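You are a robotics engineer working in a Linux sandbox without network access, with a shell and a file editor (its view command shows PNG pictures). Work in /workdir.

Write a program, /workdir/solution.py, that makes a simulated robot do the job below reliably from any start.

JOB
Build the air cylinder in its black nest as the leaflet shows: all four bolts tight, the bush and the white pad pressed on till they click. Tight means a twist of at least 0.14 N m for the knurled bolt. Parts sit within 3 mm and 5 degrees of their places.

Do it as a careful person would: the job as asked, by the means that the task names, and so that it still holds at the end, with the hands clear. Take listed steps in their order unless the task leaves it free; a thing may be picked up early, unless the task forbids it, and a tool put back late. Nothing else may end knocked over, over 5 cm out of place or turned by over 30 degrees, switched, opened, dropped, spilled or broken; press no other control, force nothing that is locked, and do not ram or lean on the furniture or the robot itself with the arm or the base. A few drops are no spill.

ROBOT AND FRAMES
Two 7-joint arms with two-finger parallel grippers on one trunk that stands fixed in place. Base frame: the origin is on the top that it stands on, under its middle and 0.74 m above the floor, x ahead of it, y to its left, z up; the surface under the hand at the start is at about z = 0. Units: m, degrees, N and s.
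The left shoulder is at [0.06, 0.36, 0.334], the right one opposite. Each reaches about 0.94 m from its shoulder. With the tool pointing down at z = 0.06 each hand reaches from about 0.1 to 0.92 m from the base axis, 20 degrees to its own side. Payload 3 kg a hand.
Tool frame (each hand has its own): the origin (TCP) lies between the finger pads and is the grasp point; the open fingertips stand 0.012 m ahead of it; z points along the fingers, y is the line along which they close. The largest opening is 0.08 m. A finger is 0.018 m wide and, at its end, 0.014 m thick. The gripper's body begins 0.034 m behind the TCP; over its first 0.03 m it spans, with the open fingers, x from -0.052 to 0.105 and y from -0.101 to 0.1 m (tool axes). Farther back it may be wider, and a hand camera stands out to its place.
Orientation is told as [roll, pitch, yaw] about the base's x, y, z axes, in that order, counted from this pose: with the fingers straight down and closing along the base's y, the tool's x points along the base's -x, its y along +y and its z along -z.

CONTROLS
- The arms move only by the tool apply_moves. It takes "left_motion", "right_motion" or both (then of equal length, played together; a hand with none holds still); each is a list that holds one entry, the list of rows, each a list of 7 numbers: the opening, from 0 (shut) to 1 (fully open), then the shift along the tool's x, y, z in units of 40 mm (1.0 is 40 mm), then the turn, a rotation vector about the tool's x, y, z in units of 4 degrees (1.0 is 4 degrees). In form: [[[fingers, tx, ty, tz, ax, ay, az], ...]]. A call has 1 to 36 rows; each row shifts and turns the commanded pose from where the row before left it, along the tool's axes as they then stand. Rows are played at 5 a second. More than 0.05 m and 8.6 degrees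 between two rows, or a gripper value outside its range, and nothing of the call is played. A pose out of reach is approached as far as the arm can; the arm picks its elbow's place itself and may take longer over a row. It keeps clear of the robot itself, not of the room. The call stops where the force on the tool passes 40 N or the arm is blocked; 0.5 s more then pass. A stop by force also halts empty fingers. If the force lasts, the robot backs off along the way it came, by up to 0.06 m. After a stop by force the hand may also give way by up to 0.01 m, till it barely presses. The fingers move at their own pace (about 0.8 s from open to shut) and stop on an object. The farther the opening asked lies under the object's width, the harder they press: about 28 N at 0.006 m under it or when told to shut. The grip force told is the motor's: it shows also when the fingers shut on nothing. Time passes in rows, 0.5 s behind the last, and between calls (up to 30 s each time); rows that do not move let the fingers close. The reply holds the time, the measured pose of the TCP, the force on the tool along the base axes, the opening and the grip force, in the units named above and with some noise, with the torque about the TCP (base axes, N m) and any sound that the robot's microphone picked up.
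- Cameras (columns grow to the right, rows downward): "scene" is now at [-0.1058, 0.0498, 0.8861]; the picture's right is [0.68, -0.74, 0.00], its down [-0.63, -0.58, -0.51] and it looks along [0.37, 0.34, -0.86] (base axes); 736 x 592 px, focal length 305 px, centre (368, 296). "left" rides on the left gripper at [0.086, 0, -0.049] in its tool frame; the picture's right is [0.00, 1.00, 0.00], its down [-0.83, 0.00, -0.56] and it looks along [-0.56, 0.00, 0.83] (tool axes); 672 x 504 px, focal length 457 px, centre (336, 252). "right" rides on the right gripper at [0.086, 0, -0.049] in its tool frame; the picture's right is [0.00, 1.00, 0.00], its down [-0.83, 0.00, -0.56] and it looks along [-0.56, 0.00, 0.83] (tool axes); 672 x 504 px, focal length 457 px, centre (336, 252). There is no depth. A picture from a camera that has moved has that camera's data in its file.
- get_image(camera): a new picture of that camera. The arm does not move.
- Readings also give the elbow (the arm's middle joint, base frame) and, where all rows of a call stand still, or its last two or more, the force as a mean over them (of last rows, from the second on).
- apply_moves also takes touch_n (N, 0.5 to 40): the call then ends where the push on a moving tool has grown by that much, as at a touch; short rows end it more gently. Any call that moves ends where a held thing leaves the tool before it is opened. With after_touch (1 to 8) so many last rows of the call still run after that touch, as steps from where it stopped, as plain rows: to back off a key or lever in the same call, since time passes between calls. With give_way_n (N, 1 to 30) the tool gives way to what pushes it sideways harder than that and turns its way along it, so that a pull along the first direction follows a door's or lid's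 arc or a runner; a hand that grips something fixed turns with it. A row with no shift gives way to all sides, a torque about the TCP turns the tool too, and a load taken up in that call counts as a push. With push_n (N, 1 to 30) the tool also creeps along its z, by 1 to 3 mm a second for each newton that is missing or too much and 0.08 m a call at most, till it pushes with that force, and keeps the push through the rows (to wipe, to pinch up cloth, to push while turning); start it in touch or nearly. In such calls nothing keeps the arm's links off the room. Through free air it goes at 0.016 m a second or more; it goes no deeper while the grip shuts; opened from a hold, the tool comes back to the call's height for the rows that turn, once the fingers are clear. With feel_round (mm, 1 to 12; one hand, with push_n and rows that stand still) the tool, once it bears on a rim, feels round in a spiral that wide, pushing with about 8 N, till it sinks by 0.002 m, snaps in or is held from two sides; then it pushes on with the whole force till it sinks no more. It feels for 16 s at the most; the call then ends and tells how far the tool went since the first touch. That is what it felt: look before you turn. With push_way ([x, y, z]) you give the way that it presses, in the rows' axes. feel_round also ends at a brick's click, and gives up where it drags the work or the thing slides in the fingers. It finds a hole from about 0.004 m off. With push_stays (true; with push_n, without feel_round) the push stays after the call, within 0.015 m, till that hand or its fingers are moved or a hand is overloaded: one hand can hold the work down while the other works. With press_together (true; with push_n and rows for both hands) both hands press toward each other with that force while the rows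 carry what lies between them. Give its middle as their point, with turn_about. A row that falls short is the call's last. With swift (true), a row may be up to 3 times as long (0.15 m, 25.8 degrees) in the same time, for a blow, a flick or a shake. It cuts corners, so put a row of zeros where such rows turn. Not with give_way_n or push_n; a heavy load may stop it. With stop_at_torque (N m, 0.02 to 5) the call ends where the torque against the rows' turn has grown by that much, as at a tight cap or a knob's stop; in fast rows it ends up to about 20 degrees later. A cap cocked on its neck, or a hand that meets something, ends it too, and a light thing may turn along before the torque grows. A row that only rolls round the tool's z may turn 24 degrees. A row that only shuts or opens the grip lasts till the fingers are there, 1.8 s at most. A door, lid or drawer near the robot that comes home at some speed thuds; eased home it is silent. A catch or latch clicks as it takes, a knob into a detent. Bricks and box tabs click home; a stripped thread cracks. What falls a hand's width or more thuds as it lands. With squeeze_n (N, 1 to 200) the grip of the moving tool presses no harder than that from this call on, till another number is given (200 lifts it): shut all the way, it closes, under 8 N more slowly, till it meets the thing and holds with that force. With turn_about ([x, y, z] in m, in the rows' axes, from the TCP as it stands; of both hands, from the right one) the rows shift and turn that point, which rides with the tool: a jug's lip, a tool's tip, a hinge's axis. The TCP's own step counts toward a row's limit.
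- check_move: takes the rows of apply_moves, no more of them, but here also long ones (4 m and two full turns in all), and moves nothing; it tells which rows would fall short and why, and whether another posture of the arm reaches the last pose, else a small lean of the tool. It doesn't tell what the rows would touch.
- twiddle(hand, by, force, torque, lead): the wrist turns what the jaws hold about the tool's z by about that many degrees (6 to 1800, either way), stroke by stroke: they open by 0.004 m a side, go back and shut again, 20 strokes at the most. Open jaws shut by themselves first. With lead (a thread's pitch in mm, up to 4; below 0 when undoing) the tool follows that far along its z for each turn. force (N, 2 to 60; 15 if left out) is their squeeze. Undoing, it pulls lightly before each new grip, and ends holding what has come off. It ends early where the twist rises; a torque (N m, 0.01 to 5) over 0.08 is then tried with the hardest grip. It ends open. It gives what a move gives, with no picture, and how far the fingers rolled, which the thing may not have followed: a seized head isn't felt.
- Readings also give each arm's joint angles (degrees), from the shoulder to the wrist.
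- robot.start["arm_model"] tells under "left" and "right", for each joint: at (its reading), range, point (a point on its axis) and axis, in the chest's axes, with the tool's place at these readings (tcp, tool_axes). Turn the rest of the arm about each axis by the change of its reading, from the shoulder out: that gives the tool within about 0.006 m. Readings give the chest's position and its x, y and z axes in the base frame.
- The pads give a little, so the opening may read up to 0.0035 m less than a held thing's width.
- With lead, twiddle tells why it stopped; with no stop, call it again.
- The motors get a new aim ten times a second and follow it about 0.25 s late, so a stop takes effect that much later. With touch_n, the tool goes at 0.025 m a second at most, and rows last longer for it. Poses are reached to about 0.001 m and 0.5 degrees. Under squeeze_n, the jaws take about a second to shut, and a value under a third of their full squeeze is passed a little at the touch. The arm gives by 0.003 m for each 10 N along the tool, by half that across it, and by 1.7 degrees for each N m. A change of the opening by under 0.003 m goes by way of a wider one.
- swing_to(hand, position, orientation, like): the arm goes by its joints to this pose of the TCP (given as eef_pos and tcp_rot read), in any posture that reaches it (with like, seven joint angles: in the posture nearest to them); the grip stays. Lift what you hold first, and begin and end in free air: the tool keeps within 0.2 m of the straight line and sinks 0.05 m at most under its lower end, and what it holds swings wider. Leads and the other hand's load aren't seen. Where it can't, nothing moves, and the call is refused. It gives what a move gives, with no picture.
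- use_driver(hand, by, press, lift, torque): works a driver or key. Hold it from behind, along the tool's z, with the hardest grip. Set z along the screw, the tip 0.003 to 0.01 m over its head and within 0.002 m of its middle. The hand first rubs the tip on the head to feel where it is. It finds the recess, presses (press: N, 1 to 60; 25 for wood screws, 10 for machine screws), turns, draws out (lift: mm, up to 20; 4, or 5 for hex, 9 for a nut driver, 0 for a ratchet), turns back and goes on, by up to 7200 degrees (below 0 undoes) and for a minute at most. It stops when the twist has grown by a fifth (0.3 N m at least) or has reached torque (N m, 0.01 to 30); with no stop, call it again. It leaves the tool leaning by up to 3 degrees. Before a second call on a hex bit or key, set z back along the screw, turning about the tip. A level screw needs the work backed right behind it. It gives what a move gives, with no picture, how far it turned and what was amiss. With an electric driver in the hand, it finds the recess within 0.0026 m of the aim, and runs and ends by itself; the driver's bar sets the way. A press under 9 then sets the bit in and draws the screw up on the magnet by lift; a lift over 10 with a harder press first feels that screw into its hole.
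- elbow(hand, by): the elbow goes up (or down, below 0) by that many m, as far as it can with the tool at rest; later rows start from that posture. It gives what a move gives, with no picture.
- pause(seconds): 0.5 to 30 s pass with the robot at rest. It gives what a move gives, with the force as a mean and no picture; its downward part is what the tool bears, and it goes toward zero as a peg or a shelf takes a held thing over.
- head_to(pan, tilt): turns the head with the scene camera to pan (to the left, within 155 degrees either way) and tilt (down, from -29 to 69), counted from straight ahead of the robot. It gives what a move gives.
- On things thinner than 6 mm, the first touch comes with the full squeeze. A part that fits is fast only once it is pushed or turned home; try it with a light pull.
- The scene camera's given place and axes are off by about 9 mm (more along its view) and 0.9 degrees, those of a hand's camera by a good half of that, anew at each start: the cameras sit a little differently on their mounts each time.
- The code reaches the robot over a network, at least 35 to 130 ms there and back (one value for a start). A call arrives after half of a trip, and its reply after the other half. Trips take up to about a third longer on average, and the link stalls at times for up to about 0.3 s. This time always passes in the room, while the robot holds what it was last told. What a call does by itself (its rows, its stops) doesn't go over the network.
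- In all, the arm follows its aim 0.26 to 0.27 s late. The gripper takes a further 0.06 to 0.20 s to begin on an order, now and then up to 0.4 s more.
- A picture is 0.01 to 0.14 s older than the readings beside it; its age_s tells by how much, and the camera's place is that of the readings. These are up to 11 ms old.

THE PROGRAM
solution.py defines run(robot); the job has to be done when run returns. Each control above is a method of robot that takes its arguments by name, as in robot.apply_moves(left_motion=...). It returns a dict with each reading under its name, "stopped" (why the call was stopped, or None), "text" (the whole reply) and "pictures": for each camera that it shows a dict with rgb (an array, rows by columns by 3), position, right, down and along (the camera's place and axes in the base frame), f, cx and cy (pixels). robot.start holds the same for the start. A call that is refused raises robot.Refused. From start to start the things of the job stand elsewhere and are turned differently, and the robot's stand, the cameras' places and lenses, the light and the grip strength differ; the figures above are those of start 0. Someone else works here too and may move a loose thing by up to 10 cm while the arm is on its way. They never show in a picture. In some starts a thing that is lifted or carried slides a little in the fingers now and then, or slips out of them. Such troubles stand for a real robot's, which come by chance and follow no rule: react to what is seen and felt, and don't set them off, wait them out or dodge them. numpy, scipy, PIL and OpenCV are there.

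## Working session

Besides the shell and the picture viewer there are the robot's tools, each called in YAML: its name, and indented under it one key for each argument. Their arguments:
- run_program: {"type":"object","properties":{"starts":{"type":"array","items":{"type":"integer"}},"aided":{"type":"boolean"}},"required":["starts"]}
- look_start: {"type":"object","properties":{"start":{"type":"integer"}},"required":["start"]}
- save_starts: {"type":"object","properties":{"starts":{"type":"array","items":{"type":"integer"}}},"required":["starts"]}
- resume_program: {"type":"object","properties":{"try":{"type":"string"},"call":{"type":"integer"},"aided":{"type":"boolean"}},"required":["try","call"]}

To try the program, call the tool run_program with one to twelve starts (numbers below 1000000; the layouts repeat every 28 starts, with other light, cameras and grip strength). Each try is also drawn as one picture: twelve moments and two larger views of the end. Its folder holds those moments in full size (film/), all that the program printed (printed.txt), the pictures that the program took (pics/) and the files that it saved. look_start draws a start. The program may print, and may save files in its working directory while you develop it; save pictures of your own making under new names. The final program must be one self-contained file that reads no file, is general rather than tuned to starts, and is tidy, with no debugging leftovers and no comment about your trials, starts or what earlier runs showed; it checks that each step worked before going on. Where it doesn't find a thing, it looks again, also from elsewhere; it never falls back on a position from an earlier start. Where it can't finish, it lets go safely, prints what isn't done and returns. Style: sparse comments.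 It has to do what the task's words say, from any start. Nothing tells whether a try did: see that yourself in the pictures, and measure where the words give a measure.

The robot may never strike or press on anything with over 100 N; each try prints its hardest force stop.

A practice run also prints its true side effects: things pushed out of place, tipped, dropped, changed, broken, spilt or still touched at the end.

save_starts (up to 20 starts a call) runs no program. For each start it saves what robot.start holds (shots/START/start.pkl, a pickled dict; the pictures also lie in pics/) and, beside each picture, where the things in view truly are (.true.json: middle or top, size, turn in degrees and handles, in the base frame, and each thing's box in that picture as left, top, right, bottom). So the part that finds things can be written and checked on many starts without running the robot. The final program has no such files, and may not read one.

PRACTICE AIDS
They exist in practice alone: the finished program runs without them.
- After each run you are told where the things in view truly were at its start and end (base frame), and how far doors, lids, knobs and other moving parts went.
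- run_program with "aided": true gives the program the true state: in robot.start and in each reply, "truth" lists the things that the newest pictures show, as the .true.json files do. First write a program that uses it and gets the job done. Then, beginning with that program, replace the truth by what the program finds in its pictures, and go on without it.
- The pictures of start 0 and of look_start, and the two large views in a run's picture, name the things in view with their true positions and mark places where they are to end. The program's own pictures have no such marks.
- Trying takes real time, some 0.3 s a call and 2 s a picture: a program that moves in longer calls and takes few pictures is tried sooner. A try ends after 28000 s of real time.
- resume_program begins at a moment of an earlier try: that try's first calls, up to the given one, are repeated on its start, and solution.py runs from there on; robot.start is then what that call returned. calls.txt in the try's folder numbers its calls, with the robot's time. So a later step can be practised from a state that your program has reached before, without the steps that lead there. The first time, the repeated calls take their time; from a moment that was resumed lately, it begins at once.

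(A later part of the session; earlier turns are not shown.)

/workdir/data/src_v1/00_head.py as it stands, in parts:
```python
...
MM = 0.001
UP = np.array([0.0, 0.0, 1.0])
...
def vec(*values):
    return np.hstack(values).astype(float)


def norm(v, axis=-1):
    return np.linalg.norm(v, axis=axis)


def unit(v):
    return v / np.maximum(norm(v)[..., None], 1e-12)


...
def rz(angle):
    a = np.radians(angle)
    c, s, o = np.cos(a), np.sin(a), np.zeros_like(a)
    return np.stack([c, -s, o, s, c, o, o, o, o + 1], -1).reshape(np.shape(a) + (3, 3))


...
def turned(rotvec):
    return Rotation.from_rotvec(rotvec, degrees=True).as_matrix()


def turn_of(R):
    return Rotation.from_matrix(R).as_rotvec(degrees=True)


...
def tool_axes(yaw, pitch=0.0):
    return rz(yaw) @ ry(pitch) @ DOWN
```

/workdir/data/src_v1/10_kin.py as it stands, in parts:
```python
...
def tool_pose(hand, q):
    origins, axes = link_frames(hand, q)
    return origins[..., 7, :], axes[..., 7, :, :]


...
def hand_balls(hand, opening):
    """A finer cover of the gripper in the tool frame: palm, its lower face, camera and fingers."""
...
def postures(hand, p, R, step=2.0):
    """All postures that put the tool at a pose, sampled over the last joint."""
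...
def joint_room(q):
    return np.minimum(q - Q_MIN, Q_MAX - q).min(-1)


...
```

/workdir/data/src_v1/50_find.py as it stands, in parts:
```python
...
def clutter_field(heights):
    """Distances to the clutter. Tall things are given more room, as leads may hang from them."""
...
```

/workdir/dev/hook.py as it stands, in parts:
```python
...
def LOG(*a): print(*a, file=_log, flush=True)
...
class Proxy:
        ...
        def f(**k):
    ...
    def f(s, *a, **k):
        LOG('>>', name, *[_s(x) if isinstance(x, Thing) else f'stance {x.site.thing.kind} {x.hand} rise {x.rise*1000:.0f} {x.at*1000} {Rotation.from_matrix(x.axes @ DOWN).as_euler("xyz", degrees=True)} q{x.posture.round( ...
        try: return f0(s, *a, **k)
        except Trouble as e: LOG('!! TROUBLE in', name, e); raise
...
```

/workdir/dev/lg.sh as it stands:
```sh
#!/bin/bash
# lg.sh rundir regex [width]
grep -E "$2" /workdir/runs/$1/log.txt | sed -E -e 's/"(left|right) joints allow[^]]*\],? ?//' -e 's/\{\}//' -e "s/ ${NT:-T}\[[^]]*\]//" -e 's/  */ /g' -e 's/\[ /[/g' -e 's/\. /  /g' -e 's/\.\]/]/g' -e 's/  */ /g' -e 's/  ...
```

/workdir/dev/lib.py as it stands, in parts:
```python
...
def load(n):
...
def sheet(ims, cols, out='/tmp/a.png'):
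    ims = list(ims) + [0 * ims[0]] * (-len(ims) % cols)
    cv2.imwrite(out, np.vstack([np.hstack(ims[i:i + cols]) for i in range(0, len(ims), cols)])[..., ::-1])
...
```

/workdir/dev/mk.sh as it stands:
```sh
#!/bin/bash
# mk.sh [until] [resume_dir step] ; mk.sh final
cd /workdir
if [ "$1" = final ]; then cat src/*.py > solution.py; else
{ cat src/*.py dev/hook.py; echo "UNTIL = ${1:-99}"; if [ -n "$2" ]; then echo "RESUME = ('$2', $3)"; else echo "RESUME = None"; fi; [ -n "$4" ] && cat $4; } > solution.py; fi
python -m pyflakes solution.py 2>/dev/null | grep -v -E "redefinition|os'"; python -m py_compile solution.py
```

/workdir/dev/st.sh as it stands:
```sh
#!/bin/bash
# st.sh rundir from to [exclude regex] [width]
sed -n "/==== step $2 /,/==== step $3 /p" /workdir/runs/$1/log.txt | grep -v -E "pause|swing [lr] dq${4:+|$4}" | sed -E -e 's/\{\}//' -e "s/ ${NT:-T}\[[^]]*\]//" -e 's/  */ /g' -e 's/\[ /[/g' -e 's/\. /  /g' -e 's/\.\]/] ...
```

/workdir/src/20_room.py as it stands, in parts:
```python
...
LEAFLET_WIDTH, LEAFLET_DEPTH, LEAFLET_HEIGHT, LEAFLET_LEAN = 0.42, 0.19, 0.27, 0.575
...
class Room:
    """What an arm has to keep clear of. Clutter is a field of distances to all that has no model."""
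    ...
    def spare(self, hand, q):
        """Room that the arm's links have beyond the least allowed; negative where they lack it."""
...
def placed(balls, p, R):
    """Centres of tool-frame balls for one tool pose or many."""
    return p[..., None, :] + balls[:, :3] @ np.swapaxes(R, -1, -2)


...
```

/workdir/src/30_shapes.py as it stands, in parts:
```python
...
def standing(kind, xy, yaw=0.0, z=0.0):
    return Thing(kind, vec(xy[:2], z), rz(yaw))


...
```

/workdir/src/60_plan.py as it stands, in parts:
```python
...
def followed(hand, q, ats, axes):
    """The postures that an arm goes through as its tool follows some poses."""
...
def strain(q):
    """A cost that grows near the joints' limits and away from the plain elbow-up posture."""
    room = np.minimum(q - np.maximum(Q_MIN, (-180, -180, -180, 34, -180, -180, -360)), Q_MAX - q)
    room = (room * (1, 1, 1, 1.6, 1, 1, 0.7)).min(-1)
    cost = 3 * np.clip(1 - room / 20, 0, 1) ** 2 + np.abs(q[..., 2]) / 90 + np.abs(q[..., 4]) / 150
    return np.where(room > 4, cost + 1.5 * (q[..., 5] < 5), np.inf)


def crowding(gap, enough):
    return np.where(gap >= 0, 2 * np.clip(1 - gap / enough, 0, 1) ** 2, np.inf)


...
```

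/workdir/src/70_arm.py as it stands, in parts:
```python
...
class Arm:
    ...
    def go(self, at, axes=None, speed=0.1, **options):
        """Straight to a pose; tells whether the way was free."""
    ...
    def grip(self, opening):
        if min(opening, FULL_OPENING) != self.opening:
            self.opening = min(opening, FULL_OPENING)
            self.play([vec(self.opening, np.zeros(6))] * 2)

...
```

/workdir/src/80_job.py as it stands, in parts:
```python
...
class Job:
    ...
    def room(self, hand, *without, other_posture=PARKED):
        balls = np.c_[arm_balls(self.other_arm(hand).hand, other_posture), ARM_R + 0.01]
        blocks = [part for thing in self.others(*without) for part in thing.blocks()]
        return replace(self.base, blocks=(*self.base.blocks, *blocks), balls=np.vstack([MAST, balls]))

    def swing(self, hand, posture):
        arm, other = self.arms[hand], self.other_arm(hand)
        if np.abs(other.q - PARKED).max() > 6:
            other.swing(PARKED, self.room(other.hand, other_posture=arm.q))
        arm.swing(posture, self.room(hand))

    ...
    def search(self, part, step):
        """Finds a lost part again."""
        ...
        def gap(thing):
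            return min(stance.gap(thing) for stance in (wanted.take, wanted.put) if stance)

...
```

View /tmp/a.png

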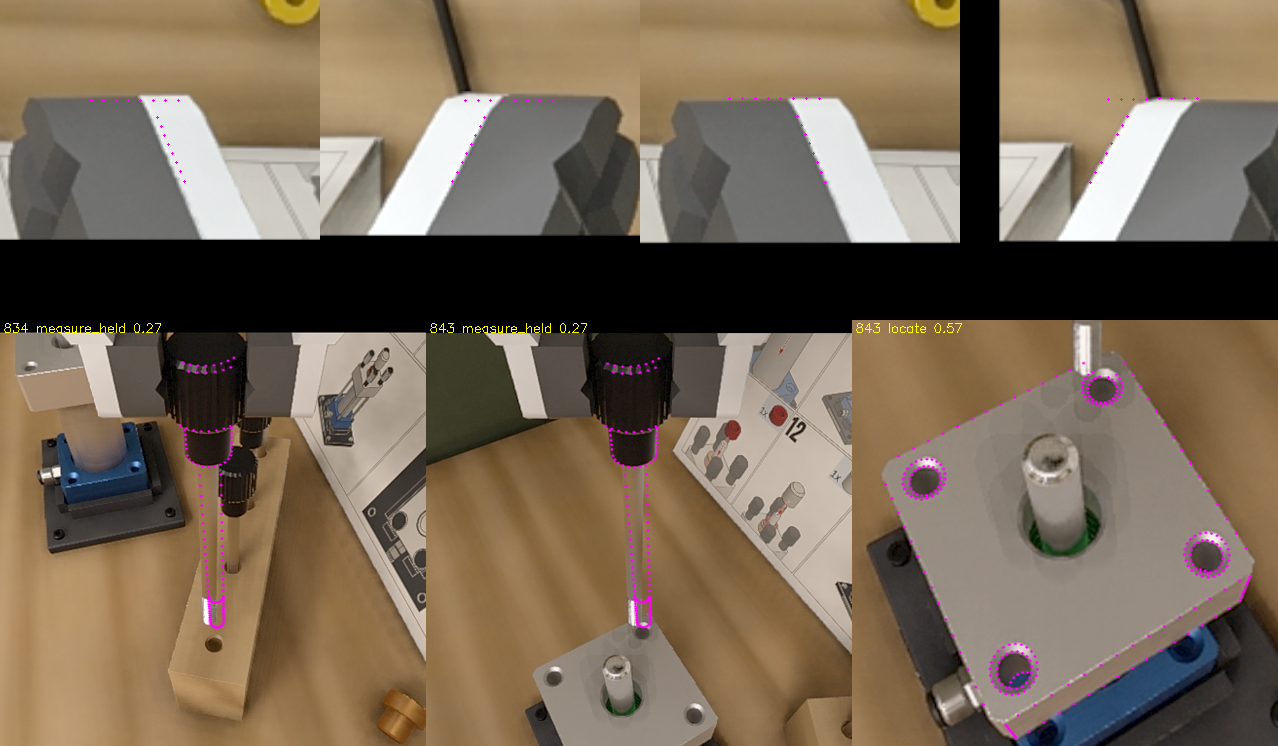

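```bash
cd /workdir && dev/lg.sh 024_start148 "." 200 | sed -n '/>> hook/,/>> set_down/p' | grep -v "swing\|measure_held\|_search2" | head -22; echo; dev/lg.sh 024_start148 "TRUTH" 70; echo; dev/st.sh 024_start149 6 7 "_search2" 200 | head -16
```

```text
>> hook stance bolt right rise 70 [195.5 444.1 98] [0 64 -45] q[63 54 15 74 71 47 64] cost 3.5 held [-23 0 56.6]
fit locate [131] cushion ring [141.5 498 0] yaw -0.0 moved [0.3 -0.4 0] c 0.48 TRUE [141 498 5] z[0.0, 0.01] yaw -133.0 tilt 0
 132 190s apply r o0 d[0 -0 0] -> [195.7 444.2 167.7] [0 63.4 -45] F[-0.6 -0.2 -0.3] w16.9 
 err [0.2 0.1 -0.3] [0.3 -0 -0.2] foot [139.7 501 76]
 133 192s apply r touch_n: 3.0 o0 d[-44.9 0.2 22.6] -> [195.4 444.1 150.1] [0.1 63.4 -45] F[-1 -0.1 0.2] w16.9 
 err [-0.1 0 32.3] [0.3 -0.1 -0.3] foot [139.5 501 58.4]
fit locate [135] cushion ring [141.1 498.1 0] yaw -0.0 moved [-0.4 0.1 0] c 0.45 TRUE [141 498 5] z[0.0, 0.01] yaw -133.0 tilt 0
 136 194s apply r o0 d[0.2 -0.2 0.3] -> [195.3 444.1 150.1] [0.1 63.4 -45] F[0 0.4 -0.8] w16.9 
 err [0.2 -0.1 32.3] [0.3 -0.1 -0.3] foot [139.4 501.1 58.3]
 137 195s apply r touch_n: 3.0 o0 d[-17.8 0.1 9] -> [195.3 444.1 150.1] [0.1 63.4 -45] F[-0.2 -0.3 -0.2] w16.9 
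 err [0.2 -0.1 52.2] [0.3 -0.1 -0.3] foot [139.4 501.1 58.3]
 138 199s apply r touch_n: 5.0 o0 d[-44.9 8.3 -89] -> [271.4 379.8 149.6] [-0.7 63.2 -45.5] F[0 0.5 -0.4] w16.9 
 err [-0.3 -0.2 51.7] [-0 0 -0.1] foot [215.1 435.9 57.6]
 139 200s apply r o0 d[62.6 -0.3 -31.6] -> [271.7 380.1 219.2] [-0.8 63.1 -45.6] F[0 1.4 -0.6] w16.9 
 err [0 0.1 51.2] [-0.1 0 -0.1] foot [215.5 436.1 127]
>> set_down stance bolt right rise 70 [399 122.6 127.6] [-0.4 23.2 90] q[59 27 -1 99 -12 74 -26] cost 0.2 held [-22.3 0.2 56.4]
>> hook stance bolt right rise 70 [195.5 443.9 98.2] [0 64 -45] q[63 54 15 74 71 47 64] cost 3.5 held [-23 0 56.6]
fit locate [199] cushion ring [141.6 498.1 0.1] yaw -0.0 moved [0.4 -0 0] c 0.48 TRUE [141 498 5] z[0.0, 0.01] yaw -133.0 tilt 0
 200 307s apply r o0 d[-0.3 0.3 -0.6] -> [196.8 443.9 167.9] [-0.9 65.3 -45.2] F[0.3 0.4 -0.2] w17.0 
 err [0.7 0.3 -0.3] [-0.1 -0 0.3] foot [139.8 500.3 74.4]
 201 308s apply r touch_n: 3.0 o0 d[-44.3 0.3 20.3] -> [196.6 443.9 151.2] [-0.8 65.3 -45.2] F[-0.2 1.1 -0.7] w17.0 
 err [0.5 0.3 31.8] [-0 -0.1 0.2] foot [139.7 500.4 57.7]

>> TRUTH SEARCH cushion ring [141.2 498.1 0.1] yaw -0.0 tilt 0.0 from 
>> TRUTH SEARCH cushion ring [141.1 498.2 0.1] yaw -0.0 tilt 0.0 from 

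==== step 6 front head after call 461 real 1359 cpu 63
>> take stance front head right rise 70 [86.8 220 23.7] [0 -18 77.4] q[55 29 27 127 -58 15 55] cost 2.7 held [2.2 0 12.7]
fit locate [474] front head [89.1 224.9 0] yaw 77.5 moved [1.9 3.1 0] c 0.47 TRUE [88 222 11] z[0.0, 0.022] yaw -13.0 tilt 0
 475 apply r o70 d[-3.3 -1.1 1.1] -> [88.7 222.8 92.8] [0.1 -17.9 77.2] F[-0.5 0.6 -0.5] w70.1 
 err [0 -0.3 -0.9] [-0.1 0.1 -0.2]
 476 apply r touch_n: 4.0 o70 d[14.2 0 43.7] -> [88.8 222.7 92.8] [0.1 -17.9 77.2] F[-0.2 -0.2 -0.4] w70.1 
 err [0.1 -0.4 45.1] [-0.1 0.1 -0.2]
fit locate [478] front head [88.7 224.7 0] yaw 77.5 moved [-0.4 -0.2 0] c 0.47 TRUE [88 222 11] z[0.0, 0.022] yaw -13.0 tilt 0
 479 apply r o70 d[0.3 0.3 -0.1] -> [88.4 222.4 93] [0.1 -17.9 77.2] F[0.2 -0.2 -0.6] w70.1 
 err [0.1 -0.5 45.3] [-0.1 0.1 -0.3]
 480 apply r touch_n: 4.0 o70 d[7.4 0 22.8] -> [88.3 222.5 93] [0.1 -17.9 77.2] F[0.2 -0.3 -0.1] w70.1 
 err [0 -0.4 69.3] [-0.1 0.1 -0.3]
 481 apply r o0 -> [88.3 222.4 92.9] [0.1 -17.9 77.3] F[0.1 -0.2 -0.3] w0.0 
!! TROUBLE in take the fingers did not get the front head
 482 apply r o8 -> [88.4 222.4 92.9] [0.1 -17.9 77.3] F[0.5 -0.7 0] w8.0 
 483 apply r o8 d[-21.6 0 -66.6] -> [88.8 222.8 157.9] [0.1 -17.9 77.3] F[-0.2 0.1 -0.1] w8.0 
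```

```bash
cd /workdir && dev/st.sh 024_start158 3 4 "_search2|err|o80" 215 | sed -n '/TEST DROP/,$p' | head -24; echo; for s in 145 149 158 162 153; do dev/lg.sh 024_start$s "TRUTH|TEST DROP|left the fi" 300 | sed -E 's/\{name[^]]*\], size[^]]*\]//; s/ lean \[[^]]*\]//' | head -11; echo; done
```

```text
TEST DROP piston [117.7 498.9 73.2] yaw -29.8 lean [43.1 -24.7]
>> TRUTH SEARCH piston [135.1 489.1 16.9] yaw -28.6 lean [50 -27.3] tilt 96.0 from [159.9 474.8 101.1] {name: piston, centre: [0.184, 0.463, 0.011], size: [0.031, 0.031, 0.112], yaw: 8.0, tilt: 96, foot_top_z: [-0.0
>> draw stance piston left rise 70 [177.2 472.9 38.3] [8 42 45] q[-36 -8 -4 170 -6 61 7] cost 2.1 held [-16.3 -15.1 20.1]
fit locate [300] piston [135 489.5 16.9] yaw -28.7 lean [50 -27.3] moved [-0.2 0.3 0] c 0.50 TRUE [184 463 11] z[-0.012, 0.034] yaw 8.0 tilt 96
 301 apply l o0 d[-0.1 0.3 0] -> [177.7 473.3 108.2] [7.8 42.2 44.7] F[-0.7 0.6 -0.4] w0.2 
 302 apply l touch_n: 4.0 o0 d[-22.8 -3.5 25] -> [176.4 472.7 73.6] [7.8 42.2 44.7] F[0.5 0 -0.5] w0.2 
fit locate [304] piston [135 489.5 16.9] yaw -28.7 lean [50 -27.4] moved [0.1 0.1 0] c 0.45 TRUE [184 463 11] z[-0.012, 0.034] yaw 8.0 tilt 96
 305 apply l o0 d[-0.1 0 -0.1] -> [177.2 473.1 72.7] [7.8 42.2 44.7] F[-0.1 -0.1 0.2] w0.2 
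 306 apply l touch_n: 4.0 o0 d[-24.1 -3.7 26.5] -> [177.9 473.6 37.6] [7.8 42.2 44.7] F[-0.4 0.3 -0.1] w0.2 
 307 apply l push_n: 4.0 o0 -> [177.9 473.5 33.4] [7.8 42.2 44.7] F[1 -0.4 0.9] w0.2 
 308 apply l push_n: 4.0 o0 d[-15.8 -19 -17] -> [207.6 473.5 26.1] [7.8 42.2 44.7] F[0.3 0.5 -0.1] w0.2 
 309 apply l o0 d[55 8.5 -60.5] -> [207.4 472.8 108.5] [7.8 42.1 44.7] F[0.2 1 0.5] w0.2 
>> TRUTH SEARCH piston [133.4 486.2 16.9] yaw -27.4 lean [50.6 -26.2] tilt 96.0 from [213.9 462.8 11] {name: piston, centre: [0.183, 0.461, 0.011], size: [0.031, 0.031, 0.112], yaw: -74.0, tilt: 96, foot_top_z: [-0.
>> draw stance piston left rise 70 [191.1 451.3 38.3] [-8 42 30] q[-43 -8 5 170 4 61 -8] cost 2.2 held [-16.3 15.1 20.1]
fit locate [326] piston [133.5 486.5 16.9] yaw -27.5 lean [50.5 -26.3] moved [0.1 0.3 0] c 0.48 TRUE [183 461 11] z[-0.012, 0.034] yaw -74.0 tilt 96
 327 apply l o0 d[-0.1 0.1 -0.1] -> [191.3 451.3 108.3] [-8 42 29.9] F[0.2 -0.8 -1.1] w0.0 
 328 apply l touch_n: 4.0 o0 d[-22.8 3.5 25] -> [191.2 451.1 74.3] [-8 42 29.8] F[0.4 0 -0.5] w0.0 
fit locate [330] piston [133.6 486.7 16.9] yaw -27.8 lean [50.4 -26.5] moved [0.1 0.1 0] c 0.41 TRUE [183 461 11] z[-0.012, 0.034] yaw -74.0 tilt 96
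 331 apply l o0 d[0.1 -0.1 0.1] -> [191.2 451.1 74.4] [-8 42 29.9] F[0.4 0 -0.6] w0.0 
 332 apply l touch_n: 4.0 o0 d[-24.1 3.7 26.5] -> [190.2 451 38.7] [-8 42 29.9] F[0.4 -0.2 0.9] w0.0 
 333 apply l push_n: 4.0 o0 -> [189.9 450.8 34.4] [-8 42 29.9] F[-1.2 -0.2 0.6] w0.0 
 334 apply l push_n: 4.0 o0 d[-19.4 -17.1 -15.2] -> [219.7 450.7 27.4] [-8 42 29.8] F[0 0.5 -0.2] w0.0 
 335 apply l o0 d[54.1 -8.4 -59.5] -> [219.2 450.1 106.6] [-8 41.8 29.9] F[0.2 -0.6 -0.3] w0.0 
>> TRUTH SEARCH piston [133.6 486.3 16.9] yaw -27.4 lean [50.6 -26.3] tilt 96.0 from [212.9 460.7 11] {name: piston, centre: [0.183, 0.461, 0.011], size: [0.031, 0.031, 0.112], yaw: -74.0, tilt: 96, foot_top_z: [-0.

>> TRUTH SEARCH rear head [244 267.4 0] yaw -78.0 tilt 0.0 from [252.9 285.1 86.4] , yaw: -168.0, tilt: 0, foot_top_z: [0.0, 0.024]} [101, 105, 110]
>> TRUTH SEARCH rear head [244.1 267.3 0] yaw -78.0 tilt 0.0 from [244 267.9 12] , yaw: -168.0, tilt: 0, foot_top_z: [0.0, 0.024]} [126, 130, 134]
TEST DROP cushion ring [341.3 287.5 76.9] yaw 35.0
>> TRUTH SEARCH cushion ring [340.5 287.5 32.1] yaw -0.0 tilt 0.0 from [341.3 287.5 81.8] , yaw: -145.0, tilt: 0, foot_top_z: [0.032, 0.042]} [193, 197, 201]
!! TROUBLE in take the cushion ring has left the fingers
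>> TRUTH SEARCH cushion ring [341 286.9 32.1] yaw -0.0 tilt 0.0 from [341.1 286.2 104.9] , yaw: -143.0, tilt: 0, foot_top_z: [0.032, 0.042]} [219, 223, 227]
TEST DROP barrel [311.8 231 76.7] yaw 19.8
>> TRUTH SEARCH barrel [294.2 198.1 19] yaw -111.1 tilt 90.0 from [311.9 231.1 111.7] , yaw: -21.0, tilt: 90, foot_top_z: [-0.007, 0.045]} [289, 293, 297]
TEST DROP piston [335.9 244.7 141.4] yaw 27.5
>> TRUTH SEARCH piston [274.8 107.4 16.9] yaw -12.7 tilt 96.0 from [335.7 244.8 197.4] , yaw: -110.0, tilt: 96, foot_top_z: [-0.017, 0.039]} [447, 451, 455, 459, 463, 468]
>> TRUTH SEARCH piston [269.7 67.6 16.9] yaw -3.9 tilt 96.0 from [311.4 -3.3 11] , yaw: 85.0, tilt: 96, foot_top_z: [-0.014, 0.035]} [489, 493, 497]

TEST DROP rear head [279.6 24.9 155.7] yaw -0.2
>> TRUTH SEARCH rear head [279.6 25.9 0] yaw 0.1 tilt 0.0 from [279.6 24.9 167.7] , yaw: -90.0, tilt: 0, foot_top_z: [0.0, 0.024]} [100, 104, 108]
TEST DROP barrel [199.7 297.2 168.5] yaw 119.9
>> TRUTH SEARCH barrel [198.6 296.3 0] yaw -0.0 tilt 0.0 from [199.7 297.1 203.5] , yaw: -144.0, tilt: 0, foot_top_z: [0.0, 0.07]} [210, 214, 219]
TEST DROP piston [209.8 346 131.2] yaw 135.1
>> TRUTH SEARCH piston [204.9 348.5 0] yaw -0.0 tilt 0.0 from [209.9 346.1 187.2] , yaw: 120.0, tilt: 0, foot_top_z: [0.0, 0.112]} [282, 294, 298]
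TEST DROP spring [239.8 456.8 157.2] yaw 60.2
>> TRUTH SEARCH spring [240 456.5 1] yaw -0.0 tilt 0.0 from [239.8 456.8 176.2] , yaw: 85.0, tilt: 0, foot_top_z: [0.0, 0.04]} [422, 425, 429]
>> TRUTH SEARCH front head [87.3 221.5 0] yaw 77.4 tilt 0.0 from [88.7 224.7 11] , yaw: -13.0, tilt: 0, foot_top_z: [0.0, 0.022]} [489, 502, 507]
>> TRUTH SEARCH front head [87.3 221.6 0] yaw -12.5 tilt 0.0 from [88.9 224.6 11] , yaw: -13.0, tilt: 0, foot_top_z: [0.0, 0.022]} [535, 548, 553]
>> TRUTH SEARCH front head [87.4 221.7 -0] yaw 77.4 tilt 0.0 from [88.7 224.6 11] , yaw: -13.0, tilt: 0, foot_top_z: [0.0, 0.022]} [581, 594, 599]

TEST DROP cushion ring [155.8 475 71] yaw 0.0
>> TRUTH SEARCH cushion ring [86.9 636.4 13] yaw -168.2 tilt 90.0 from [160 475 73.4] , yaw: 104.0, tilt: 90, foot_top_z: [-0.001, 0.027]} [127, 131]
TEST DROP barrel [184.2 450.8 76.1] yaw -60.1
>> TRUTH SEARCH barrel [220.5 471.3 19] yaw -55.4 tilt 90.0 from [199.3 424.6 93.6] , yaw: 35.0, tilt: 90, foot_top_z: [-0.008, 0.046]} [166, 177, 183]
TEST DROP piston [117.7 498.9 73.2] yaw -29.8
>> TRUTH SEARCH piston [135.1 489.1 16.9] yaw -28.6 tilt 96.0 from [159.9 474.8 101.1] , yaw: 8.0, tilt: 96, foot_top_z: [-0.012, 0.034]} [280, 295]
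>> TRUTH SEARCH piston [133.4 486.2 16.9] yaw -27.4 tilt 96.0 from [213.9 462.8 11] , yaw: -74.0, tilt: 96, foot_top_z: [-0.012, 0.034]} [314, 318, 322]
>> TRUTH SEARCH piston [133.6 486.3 16.9] yaw -27.4 tilt 96.0 from [212.9 460.7 11] , yaw: -74.0, tilt: 96, foot_top_z: [-0.012, 0.034]} [340, 344, 348]
>> TRUTH SEARCH piston [133.5 486.2 16.9] yaw -27.4 tilt 96.0 from [212.8 460.7 11] , yaw: -74.0, tilt: 96, foot_top_z: [-0.012, 0.034]} [366, 370, 374]
>> TRUTH SEARCH piston [130 479.3 16.9] yaw -24.6 tilt 96.0 from [212.8 460.6 11] , yaw: -105.0, tilt: 96, foot_top_z: [-0.017, 0.039]} [392, 396, 400]
>> TRUTH SEARCH piston [130.2 479.3 16.9] yaw -24.6 tilt 96.0 from [210.6 456.3 11] , yaw: -105.0, tilt: 96, foot_top_z: [-0.017, 0.039]} [417, 421]

TEST DROP rear head [386.3 453.4 91.5] yaw 0.4
>> TRUTH SEARCH rear head [400.6 377.8 29] yaw 90.7 tilt 90.0 from [386.3 453.5 103.5] , yaw: -159.0, tilt: 90, foot_top_z: [0.0, 0.058]} [91, 95, 100]

>> TRUTH SEARCH cushion ring [330.4 266.5 24.2] yaw -76.8 tilt 9.0 from [330.3 265.4 26.8] , yaw: 158.0, tilt: 9, foot_top_z: [0.022, 0.036]} [136, 140, 144]
>> TRUTH SEARCH cushion ring [329.4 264.5 22.1] yaw -0.0 tilt 0.0 from [430.9 266.3 29] , yaw: 156.0, tilt: 0, foot_top_z: [0.022, 0.032]} [161, 165, 169, 172, 176, 180]
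```

```bash
cd /workdir && cat > dev/e11.py <<'E'
def _survey3(s):
    n = 25; o = pickle.load(open(f'/workdir/data/det{n}.pkl', 'rb')); T = [standing(k, at, yaw, at[2]) for k, at, yaw in o['known']]
    nest = [t for t in T if t.kind == 'nest'][0]; leaf = min([t for t in T if t.kind == 'leaflet'], key=lambda t: abs(t.at[1] - nest.at[1]))
    s.base = Room(o['w'] - .003, leaf.at[0] + LEAFLET_DEPTH, (leaf,), clutter=clutter_field(pickle.load(open(f'/workdir/data/H{n}.pkl', 'rb'))))
    s.fixtures = [t for t in T if t.kind != 'leaflet']
    for arm in s.arms.values(): arm.go(arm.at + vec(-0.3 * max(arm.at[0] - 0.4, 0), 0, 0.1))
    OUT = []; rng = np.random.default_rng(0); t0 = time.time()
    def check(arm, poses, opening):
        rows = []; p, R = arm.aim, arm.aim_axes
        for at, axes in poses: rows.append(vec(opening / .08, (at - p) @ R / .04, turn_of(R.T @ axes) / 4).tolist()); p, R = at, axes
        try: r = arm.robot.r.check_move(**{arm.hand + '_motion': [rows]})
        except arm.robot.Refused as e: r = {'text': 'REFUSED ' + str(e)}
        r.pop('pictures', None); r.pop('truth', None); OUT.append((arm.hand, arm.q, arm.width, opening, poses, r)); pickle.dump((s.arms['left'].robot.start['arm_model'], OUT), open('probe.pkl', 'wb')); return r
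    arm = s.arms['right']
    for q in ([55, 29, 27, 127, -58, 15, 55], [63, 54, 15, 74, 71, 47, 64]):
        for w in (.07, .017):
            try:
                arm.grip(w); s.swing('right', vec(q)); LOG(check(arm, [(arm.aim - k * 2 * MM * UP, arm.aim_axes) for k in range(1, 37)], w)['text'])
            except Trouble as e: LOG(e)
    for hand, home in (('right', vec(.3, .25, .25)), ('left', vec(.33, .36, .25))):
        arm = s.arms[hand]
        for w in (.08, .03):
            q = postures(hand, home, tool_axes(0 if hand == 'left' else 40)); c = strain(q) + crowding(s.room(hand).spare(hand, q), .02)
            s.swing(hand, q[c.argmin()]); arm.grip(w); k = 0; t0 = time.time()
            while k < 60 and time.time() - t0 < 70:
                a = rng.uniform(-100, 70) if hand == 'right' else rng.uniform(-80, 80); z = rng.choice([.015, .015, .03, .06, .1, .15]); d = rz(a)[:, 0]
                flip = rng.random() < .6; axes = tool_axes(a + 180 * flip + rng.normal(0, 20), rng.uniform(15, 60) * (-1 if flip else 1))
                poses = [(vec(.06, .36, z) + r * d, axes) for r in np.linspace(.25, .08, 35)]
                tv = turn_of(axes @ arm.aim_axes.T); Q = followed(hand, arm.q[None], [*np.linspace(arm.aim, poses[0][0], 12), *[p for p, _ in poses[:27:3]]], [*[turned(tv * f) @ arm.aim_axes for f in np.linspace(0, 1, 12)], *[axes] * 9])[:, 0]
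                if joint_room(Q).min() < 1: continue
                check(arm, poses, w); k += 1
    raise SystemExit
Job.survey = _survey3
E
dev/mk.sh 99 "" 0 dev/e11.py
```

```text
(no output)
```

run_program:
  starts: [137]
  aided: true

```text
start 137: the program ran to its end; ended at 84 s after 264 calls; force stops 0; side effects: none; picture: runs/025_start137/film.png
truly, at the start (base frame, m): rear head middle [0.218, 0.401, 0.012], turned 175.0 degrees; cushion ring middle [0.438, 0.355, 0.005], turned 147.0 degrees; cylinder barrel middle [0.402, 0.166, 0.035], turned 88.0 degrees; piston middle [0.245, 0.251, 0.056], turned 180.0 degrees; magnet ring middle [0.35, 0.516, 0.005], turned 55.0 degrees; return spring middle [0.286, 0.51, 0.02], turned 148.0 degrees; front head middle [0.187, 0.139, 0.011], turned 177.0 degrees; wiper ring middle [0.465, 0.074, 0.005], turned 62.0 degrees; guide bush middle [0.386, 0.328, 0.011], turned -62.0 degrees; clamp pad middle [0.525, 0.023, 0.011], turned 49.0 degrees; knurled bolt middle [0.325, 0.099, 0.067], turned 124.0 degrees; knurled bolt middle [0.35, 0.06, 0.067], turned 124.0 degrees; knurled bolt middle [0.376, 0.023, 0.067], turned 124.0 degrees; knurled bolt middle [0.402, -0.014, 0.067], turned 124.0 degrees; leaflet middle [0.594, 0.305, 0.133], turned -90.0 degrees; bolt block middle [0.363, 0.042, 0.028], turned -56.0 degrees
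truly, at the end (base frame, m): cushion ring middle [0.438, 0.355, 0.005], turned 147.0 degrees; cylinder barrel middle [0.402, 0.166, 0.035], turned 88.0 degrees; piston middle [0.245, 0.251, 0.056], turned 180.0 degrees; magnet ring middle [0.35, 0.516, 0.005], turned 55.0 degrees; return spring middle [0.286, 0.51, 0.02], turned 148.0 degrees; front head middle [0.187, 0.139, 0.011], turned 177.0 degrees; wiper ring middle [0.465, 0.074, 0.005], turned 62.0 degrees; guide bush middle [0.386, 0.328, 0.011], turned -62.0 degrees; clamp pad middle [0.525, 0.023, 0.011], turned 49.0 degrees; knurled bolt middle [0.325, 0.099, 0.067], turned 124.0 degrees; knurled bolt middle [0.35, 0.06, 0.067], turned 124.0 degrees; knurled bolt middle [0.376, 0.023, 0.067], turned 124.0 degrees; knurled bolt middle [0.402, -0.014, 0.067], turned 124.0 degrees; leaflet middle [0.594, 0.305, 0.133], turned -90.0 degrees; bolt block middle [0.363, 0.042, 0.028], turned -56.0 degrees
```

```bash
cd /workdir; grep -v "^  " runs/025_start137/log.txt | cut -c1-900; python - <<'E'
import pickle
m,O=pickle.load(open('/workdir/runs/025_start137/probe.pkl','rb')); print(len(O))
for o in O[4:8]+O[-3:]: print({k:str(v)[:600] for k,v in o[-1].items() if not k.startswith(('left_','right_','chest'))})
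E
```

```text
every row is in reach
every row is in reach
12 swing_to REFUSED it found no way there; nothing moved [ 46.  24.  15. 121. -44.  13.  60.]
13 swing_to REFUSED it found no way there; nothing moved [ 50.  26.  21. 124. -51.  14.  58.]
14 swing_to REFUSED it found no way there; nothing moved [ 52.  28.  25. 125. -55.  15.  56.]
the right arm was stopped on its way
every row is in reach
END real 343.877236366272
224
{'stopped': 'None', 'text': 'right hand would fall short: row 26, 27, 28, 29, 30, 31, 32, 33, 34, 35 (row 26: the arm would meet the other arm; short by 0.003 m and 0.0 degrees; no clear posture reaches the last pose from here)', 'right hand would fall short': 'row 26, 27, 28, 29, 30, 31, 32, 33, 34, 35 (row 26: the arm would meet the other arm; short by 0.003 m and 0.0 degrees; no clear posture reaches the last pose from here)'}
{'stopped': 'None', 'text': "right hand would fall short: row 25, 26, 27, 28, 29, 30, 31, 32, 33, 34, 35 (row 25: the arm would meet the robot's body; short by 0.003 m and 0.0 degrees; no clear posture reaches the last pose from here)", 'right hand would fall short': "row 25, 26, 27, 28, 29, 30, 31, 32, 33, 34, 35 (row 25: the arm would meet the robot's body; short by 0.003 m and 0.0 degrees; no clear posture reaches the last pose from here)"}
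{'stopped': 'None', 'text': "right hand would fall short: row 27, 28, 29, 30, 31, 32, 33, 34, 35 (row 27: the arm would meet the robot's body; short by 0.004 m and 0.0 degrees; no clear posture reaches the last pose from here)", 'right hand would fall short': "row 27, 28, 29, 30, 31, 32, 33, 34, 35 (row 27: the arm would meet the robot's body; short by 0.004 m and 0.0 degrees; no clear posture reaches the last pose from here)"}
{'stopped': 'None', 'text': "right hand would fall short: row 25, 26, 27, 28, 29, 30, 31, 32, 33, 34, 35 (row 25: the arm would meet the robot's body; short by 0.005 m and 0.0 degrees; no clear posture reaches the last pose from here)", 'right hand would fall short': "row 25, 26, 27, 28, 29, 30, 31, 32, 33, 34, 35 (row 25: the arm would meet the robot's body; short by 0.005 m and 0.0 degrees; no clear posture reaches the last pose from here)"}
{'stopped': 'None', 'text': "left hand would fall short: row 27, 28, 29, 30, 31, 32, 33, 34, 35 (row 27: the arm would meet the robot's body; short by 0.007 m and 0.0 degrees; no clear posture reaches the last pose from here; it does with the tool turned by [6.0, 29.0, 0.0] degrees about the base axes)", 'left hand would fall short': "row 27, 28, 29, 30, 31, 32, 33, 34, 35 (row 27: the arm would meet the robot's body; short by 0.007 m and 0.0 degrees; no clear posture reaches the last pose from here; it does with the tool turned by [6.0, 29.0, 0.0] degrees about the base axes)"}
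{'stopped': 'None', 'text': "left hand would fall short: row 30, 31, 32, 33, 34, 35 (row 30: the arm would meet the robot's body; short by 0.004 m and 0.0 degrees; no clear posture reaches the last pose from here; it does with the tool turned by [-14.0, 4.0, 0.0] degrees about the base axes)", 'left hand would fall short': "row 30, 31, 32, 33, 34, 35 (row 30: the arm would meet the robot's body; short by 0.004 m and 0.0 degrees; no clear posture reaches the last pose from here; it does with the tool turned by [-14.0, 4.0, 0.0] degrees about the base axes)"}
{'stopped': 'None', 'text': "left hand would fall short: row 27, 28, 29, 30, 31, 32, 33, 34, 35 (row 27: the arm would meet the robot's body; short by 0.005 m and 0.0 degrees; no clear posture reaches the last pose from here)", 'left hand would fall short': "row 27, 28, 29, 30, 31, 32, 33, 34, 35 (row 27: the arm would meet the robot's body; short by 0.005 m and 0.0 degrees; no clear posture reaches the last pose from here)"}
```

```bash
cd /workdir && Q=1 dev/lg.sh 025_start137 "." 150 | sed -n '3,24p' | sed -E 's/ F\[[^]]*\]//'; cat > dev/probe.py <<'E'
exec(open('/workdir/dev/lib.py').read()); import re, collections
m,O=pickle.load(open('/workdir/runs/025_start137/probe.pkl','rb')); D=[]
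for h,q,w,o,poses,r in O:
    x=re.search(r'\(row (\d+): ([^;]*); short by ([\d.]+) m and ([\d.]+)',r['text'])
    if not x or len(poses)!=35: continue
    k=int(x[1])-1; d=unit(poses[0][0]-poses[1][0]); p=poses[k][0]+d*float(x[3]); R=poses[k][1]
    p0,R0=tool_pose(h,q); tv=turn_of(R@R0.T)
    Q=followed(h,q[None],[*np.linspace(p0,poses[0][0],12),*np.linspace(poses[0][0],p,8)],[*[turned(tv*f)@R0 for f in np.linspace(0,1,12)],*[R]*8])[-1,0]
    D.append(dict(h=h,w=o,p=p,R=R,why=x[2],k=k,q=Q))
C0=vec(.06,.36,0)
E
cat > /tmp/a.py <<'E'
exec(open('/workdir/dev/probe.py').read())
print(collections.Counter((d['h'],d['why']) for d in D))
im=np.full((640,1280,3),255,np.uint8)
for d in D:
    if 'meet' not in d['why'] or d['k']<2: continue
    c=(255,0,0) if d['w']>.05 else (0,0,255); fill=-1 if 'body' in d['why'] else 1
    F=min([d['p']+d['R']@vec(0,s*(d['w']/2+.007),.003)-C0 for s in(1,-1)],key=lambda f:norm(f[:2]))
    for k,p in enumerate((d['p']-C0,F)):
        cv2.circle(im,(int(k*420+(norm(p[:2])-.08)*3500),int(620-p[2]*3500+np.random.uniform(-8,8)*(k==0))),3,c,fill)
    if d['p'][2]<.035: cv2.circle(im,(int(1060-F[1]*1400),int(400-F[0]*1400)),3,c,fill)
for k in(0,1):
    for r in range(80,200,20): x=int(k*420+(r-80)*3.5); cv2.line(im,(x,0),(x,640),(220,220,220)); cv2.putText(im,str(r),(x,12),0,.4,(0,0,0))
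for r in(100,120,140): cv2.circle(im,(1060,400),int(r*1.4),(200,200,200))
sheet([im],1)
E
python /tmp/a.py
```

```text
 2 4s apply r o80 d[64.6 0 -99.9] -> [549.1 18.4 414.8] [0 -0.1 0] w79.9 q[32 10 7 93 -1 77 38] 
 err [-1.6 -1.4 -0] [0 -0.1 0]
 3 5s apply r o70 d[0 0 0] -> [550.3 18.7 414.8] [0 0 0] w69.9 q[32 11 7 93 -1 77 38] 
 4 6s swing l dq 1 -> [343.1 420.6 425.5] [2.4 4.9 -8.7] w80.1 q[5 -48 -10 145 -11 87 -10] 
 5 8s swing l dq 1 -> [265.5 359.7 745.6] [0.2 -19.8 -0.1] w80.1 q[1 -50 0 100 0 110 0] 
 6 10s swing r dq 1 -> [421.4 163.8 244.8] [-11.8 -13.4 35] w69.9 q[42 18 17 111 -29 48 44] 
 7 11s swing r dq 1 -> [110.9 207.8 109.9] [-5.4 -17.1 81.5] w69.9 q[52 25 29 129 -58 19 50] 
 8 12s swing r dq 1 -> [89.6 219.6 95.8] [-0.2 -18.4 77.1] w69.9 q[55 29 27 127 -59 15 56] 
every row is in reach
 9 14s apply r o17 d[0 0 0] -> [89.8 219.7 95.9] [0.2 -18.1 77.1] w17.1 q[54 29 28 127 -58 15 55] 
 10 15s swing r dq 1 -> [89.8 219.7 96] [0.2 -18.1 77.1] w17.1 q[54 29 28 127 -58 15 55] 
every row is in reach
 11 17s apply r o70 d[0 0 0] -> [89.8 219.7 95.9] [0.2 -18.1 77.1] w70.4 q[54 29 28 127 -58 15 55] 
12 swing_to REFUSED it found no way there; nothing moved [46 24 15 121 -44 13 60]
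13 swing_to REFUSED it found no way there; nothing moved [50 26 21 124 -51 14 58]
14 swing_to REFUSED it found no way there; nothing moved [52 28 25 125 -55 15 56]
 15 19s apply r o70 d[-31.6 -58.6 -6.4] -> [128.8 227.2 104.4] [0.8 -19.2 71.3] w70.4 q[52 29 27 126 -56 15 56] 
 err [-25.3 -3 -6.9] [-0.8 0.2 3.8]
the right arm was stopped on its way
 16 20s apply r o17 d[0 0 0] -> [128.6 227.2 104.4] [0.7 -19.2 71.3] w16.9 q[52 29 26 126 -57 15 56] 
 17 22s swing r dq 1 -> [242.9 196.9 136] [11.3 -21.1 44.7] w16.9 q[46 22 20 132 -42 5 58] 
 18 23s swing r dq 5 -> [362.5 140.3 178.2] [22.9 -22.6 16] w16.9 q[38 16 15 137 -35 -5 66] 
Counter({('left', "the arm would meet the robot's body"): 114, ('right', "the arm would meet the robot's body"): 95, ('right', 'the arm would meet the other arm'): 10, ('left', 'joint 4 at its end (1 is at the shoulder)'): 2})
```

View /tmp/a.png

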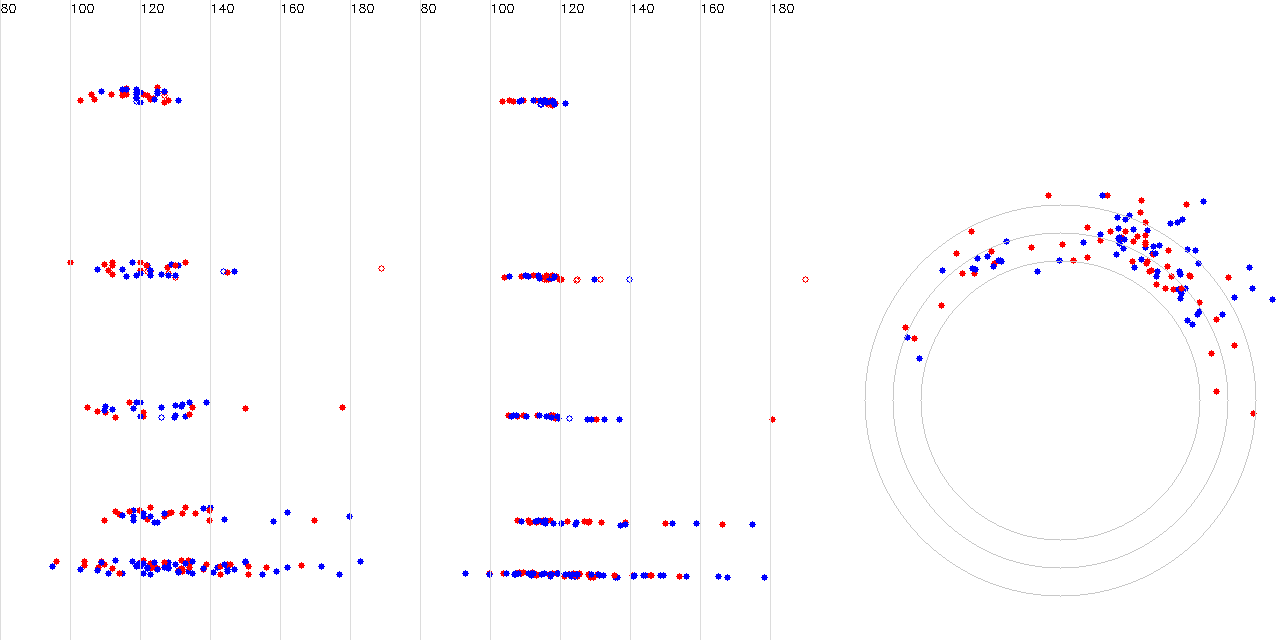

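```bash
cd /workdir && Q=1 dev/lg.sh 025_start137 "." 150 | sed -n '25,31p' | sed -E 's/ F\[[^]]*\]//'; Q=1 dev/lg.sh 020_start121 "^  32[0-4] " 170; cat > /tmp/a.py <<'E'
exec(open('/workdir/dev/probe.py').read()); np.set_printoptions(precision=0)
D=[d for d in D if 'body' in d['why'] and d['k']>1]
for d in D:
    r=d['p']-C0; d['a']=np.degrees(np.arctan2(r[1],r[0])); d['r']=norm(r[:2])*1000; d['n']=-unit(r*(1,1,0))@d['R']
for z in(.15,.015):
  print('z',z)
  for d in sorted([d for d in D if abs(d['p'][2]-z)<.001],key=lambda d:d['n'][2])[::2 if z>.1 else 3]: print(d['h'][0],int(d['w']*1000),'a',round(d['a']),'r',round(d['r']),'n',d['n']*100)
E
python /tmp/a.py | sed -e 's/\. / /g' -e 's/  */ /g' | paste - - 
```

```text
 19 24s swing r dq 1 -> [387.3 208.2 163.2] [24.3 -9 -2.6] w16.9 q[47 25 13 122 -4 8 61] 
 20 26s swing r dq 0 -> [356.8 280.3 141.9] [22.5 11.7 -16.8] w16.9 q[52 35 14 106 20 21 63] 
 21 27s swing r dq 1 -> [282.7 361.6 137.4] [16.1 36.7 -27.8] w16.9 q[58 44 14 90 46 34 63] 
 22 28s swing r dq 2 -> [191 443.3 166.9] [-0.1 63.8 -44.6] w16.9 q[62 54 17 74 69 46 64] 
every row is in reach
 23 30s swing r dq 3 -> [284.6 316.7 127.2] [8.1 36.9 -14.6] w16.9 q[61 44 4 87 43 56 54] 
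 24 31s swing r dq 1 -> [286.4 284.2 184.7] [10.4 16.3 14.4] w16.9 q[62 34 6 93 20 56 42] 
 320 386s apply r touch_n: 6 o70 d[7.4 0 22.8] -> [87.1 219.7 23.5] [0 -18 77.5] F[0 0.3 0.1] w69.9 q[52 42 29 120 -81 17 71] 
 321 387s apply r o0 d[0 0 0] -> [87.1 219.7 23.5] [0 -18 77.6] F[-0.2 0.2 0] w57.9 q[52 42 29 120 -81 18 71] 
 322 388s apply r o0 d[-21.6 0 -66.6] -> [87.8 219.8 43.1] [0 -17.9 77.6] F[0 -0.1 -2.1] w57.9 q[50 40 31 122 -77 18 68] 
z 0.15	r 80 a -1 r 115 n [-95 13 27.]
r 80 a -45 r 124 n [-81 -27 52.]	r 30 a -69 r 125 n [80 17 58.]
l 30 a -12 r 124 n [-64 -35 69.]	l 30 a -43 r 127 n [61 39 69.]
l 30 a -57 r 125 n [ 62 -30 73.]	l 80 a -49 r 121 n [64 21 74.]
r 30 a -36 r 119 n [-66 8 75.]	l 80 a -65 r 115 n [64 9 76.]
l 80 a -42 r 127 n [51 37 78.]	l 80 a -15 r 127 n [ 48 -37 80.]
l 30 a 58 r 109 n [59 -2 80.]	l 30 a 33 r 115 n [52 25 81.]
r 80 a -18 r 116 n [ 55 -12 82.]	l 80 a 36 r 103 n [56 3 83.]
l 80 a -33 r 112 n [53 -4 85.]	z 0.015
r 30 a -9 r 145 n [-87 42 25.]	r 80 a -10 r 156 n [ 70 -65 29.]
r 30 a -57 r 183 n [ 91 -22 35.]	r 80 a -6 r 166 n [ 83 -36 44.]
r 30 a -42 r 162 n [82 26 50.]	r 80 a -40 r 146 n [68 47 57.]
r 80 a -44 r 151 n [74 33 58.]	l 30 a 35 r 128 n [ 55 -58 60.]
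r 30 a -3 r 150 n [79 -2 61.]	r 30 a -54 r 141 n [ 66 -41 62.]
l 80 a 6 r 134 n [ 62 -47 63.]	l 80 a 45 r 132 n [ 64 -44 63.]
r 30 a -10 r 115 n [-74 15 65.]	l 30 a -52 r 135 n [59 43 68.]
l 30 a -29 r 133 n [61 40 69.]	l 30 a -5 r 131 n [ 60 -41 69.]
r 30 a -22 r 134 n [ 66 -24 71.]	r 30 a -51 r 120 n [ 49 -48 73.]
l 30 a 40 r 123 n [ 63 -24 74.]	l 30 a -23 r 130 n [ 62 -22 75.]
l 30 a -31 r 127 n [57 32 76.]	l 30 a 8 r 122 n [61 10 78.]
l 30 a -39 r 118 n [ 54 -23 81.]	l 30 a 62 r 109 n [55 18 81.]
r 80 a -38 r 96 n [-55 -2 84.]	l 80 a -65 r 114 n [53 5 84.]
l 80 a -10 r 110 n [ 50 -11 86.]	
```

```bash
cd /workdir && cat > /tmp/a.py <<'E'
exec(open('/workdir/dev/probe.py').read()); np.set_printoptions(precision=1)
from scipy.optimize import least_squares
D=[d for d in D if 'body' in d['why'] and d['k']>1]
def parts(d,w):
    B=hand_balls(d['h'],w); c=(placed(B,d['p'],d['R'])-C0)*1000; g=np.where(B[:,2]>-.035,0,np.where(B[:,0]>.05,1,2)); return c,B[:,3]*1000,g
for name,W in(('own',None),('80',.08),('30',.03)):
  P=[parts(d,W or d['w']) for d in D]
  def res(x,which=False):
    out=[]
    for c,r,g in P:
        a=np.hypot(c[:,0]-x[5],c[:,1])-(x[0]-x[2]); b=c[:,2]-(x[1]-x[2]); gap=np.hypot(np.maximum(a,0),np.maximum(b,0))+np.minimum(np.maximum(a,b),0)-x[2]-r-np.array([0,x[3],x[4]])[g]
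        out.append(g[gap.argmin()] if which else gap.min())
    return np.array(out)
  s=min((least_squares(res,[100,t,rr,0,0,0],loss='cauchy',f_scale=2) for t in(130,170,220) for rr in(5,50,90)),key=lambda s:s.cost)
  print(name,s.x,round(s.cost),np.percentile(s.fun,[0,2,10,25,50,75,90,98,100]),np.bincount(res(s.x,True)))
  if not W:
    for d,e,g in sorted(zip(D,s.fun,res(s.x,True)),key=lambda t:-abs(t[1]))[:12]:
        r=d['p']-C0; print('  ',round(e),g,d['h'][0],d['w'],r*1000,round(norm(r[:2])*1000),(-unit(r*(1,1,0))@d['R']*100).round())
E
python /tmp/a.py | sed -e 's/\. / /g' -e 's/  */ /g'
```

```text
own [104.6 146.8 -3.4 -15.4 -3.7 -0.3] 434 [-23.5 -12.9 -8.3 -4.4 -0.4 1.1 1.8 3.6 5.7] [115 61 25]
 -23 0 l 0.03 [94.8 -6 15 ] 95 [-57 -10 82.]
 -17 0 l 0.08 [112.2 -55.2 15 ] 125 [45 63 63.]
 -16 0 l 0.03 [100.6 22.3 15 ] 103 [-64 15 75.]
 -13 0 l 0.08 [ 37.5 92.7 100 ] 100 [68 10 73.]
 -13 0 r 0.08 [ 75.7 -59 15 ] 96 [-55 -2 84.]
 -11 0 l 0.03 [51.1 96.3 15 ] 109 [55 18 81.]
 -11 0 l 0.08 [71.6 97.5 60 ] 121 [50 46 73.]
 -11 0 l 0.03 [ 62.7 87.9 100 ] 108 [58 10 81.]
 -10 0 l 0.03 [62.6 90.5 60 ] 110 [61 17 78.]
 -10 0 l 0.03 [100.4 69.3 15 ] 122 [ 48 -65 59.]
 -10 0 l 0.03 [100.2 64.2 15 ] 119 [ 52 -50 69.]
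 -10 0 r 0.03 [ 74.9 -77.8 15 ] 108 [-68 4 74.]
80 [102.5 145.6 -5.4 -14.1 -2.2 0.4] 496 [-19.8 -13.8 -7.4 -3.8 -0.3 1.9 3.6 6.9 9.1] [109 65 27]
30 [103.8 146.9 -3.5 -14.8 -2.7 -0.3] 473 [-22.7 -13.5 -8 -4.6 -0.3 1.3 2.5 5.4 7 ] [114 61 26]
```

```bash
cd /workdir && cat > /tmp/a.py <<'E'
exec(open('/workdir/dev/probe.py').read()); np.set_printoptions(precision=1)
D=[d for d in D if 'body' in d['why'] and d['k']>1]
im=np.full((640,1280,3),255,np.uint8)
for d in D:
    B=hand_balls(d['h'],d['w']); c=(placed(B,d['p'],d['R'])-C0)*1000; g=np.where(B[:,2]>-.035,0,np.where(B[:,0]>.05,1,2)); r=B[:,3]*1000
    rad=np.hypot(c[:,0],c[:,1])-r+np.array([0,15,4])[g]+np.maximum(c[:,2]-r-160,0); k=rad.argmin(); col=[(255,0,0) if d['w']>.05 else (255,150,0),(0,160,0),(0,0,255)][g[k]]
    a=np.degrees(np.arctan2(c[k,1],c[k,0])); n=-unit(c[k]*(1,1,0))@d['R']; y=int(620-(rad[k]-78)*18)
    for j,x in enumerate(((a+100)/200,c[k,2]/170,(n[0]+1)/2,abs(n[1]))): cv2.circle(im,(int(j*320+x*300),y),3,col,-1 if d['h']=='left' else 1)
for j in range(4): cv2.line(im,(j*320,0),(j*320,640),(0,0,0))
for r in range(80,115,5): cv2.putText(im,str(r),(0,int(620-(r-78)*18)),0,.4,(0,0,0))
sheet([im],1)
E
python /tmp/a.py
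```

```text
(no output)
```

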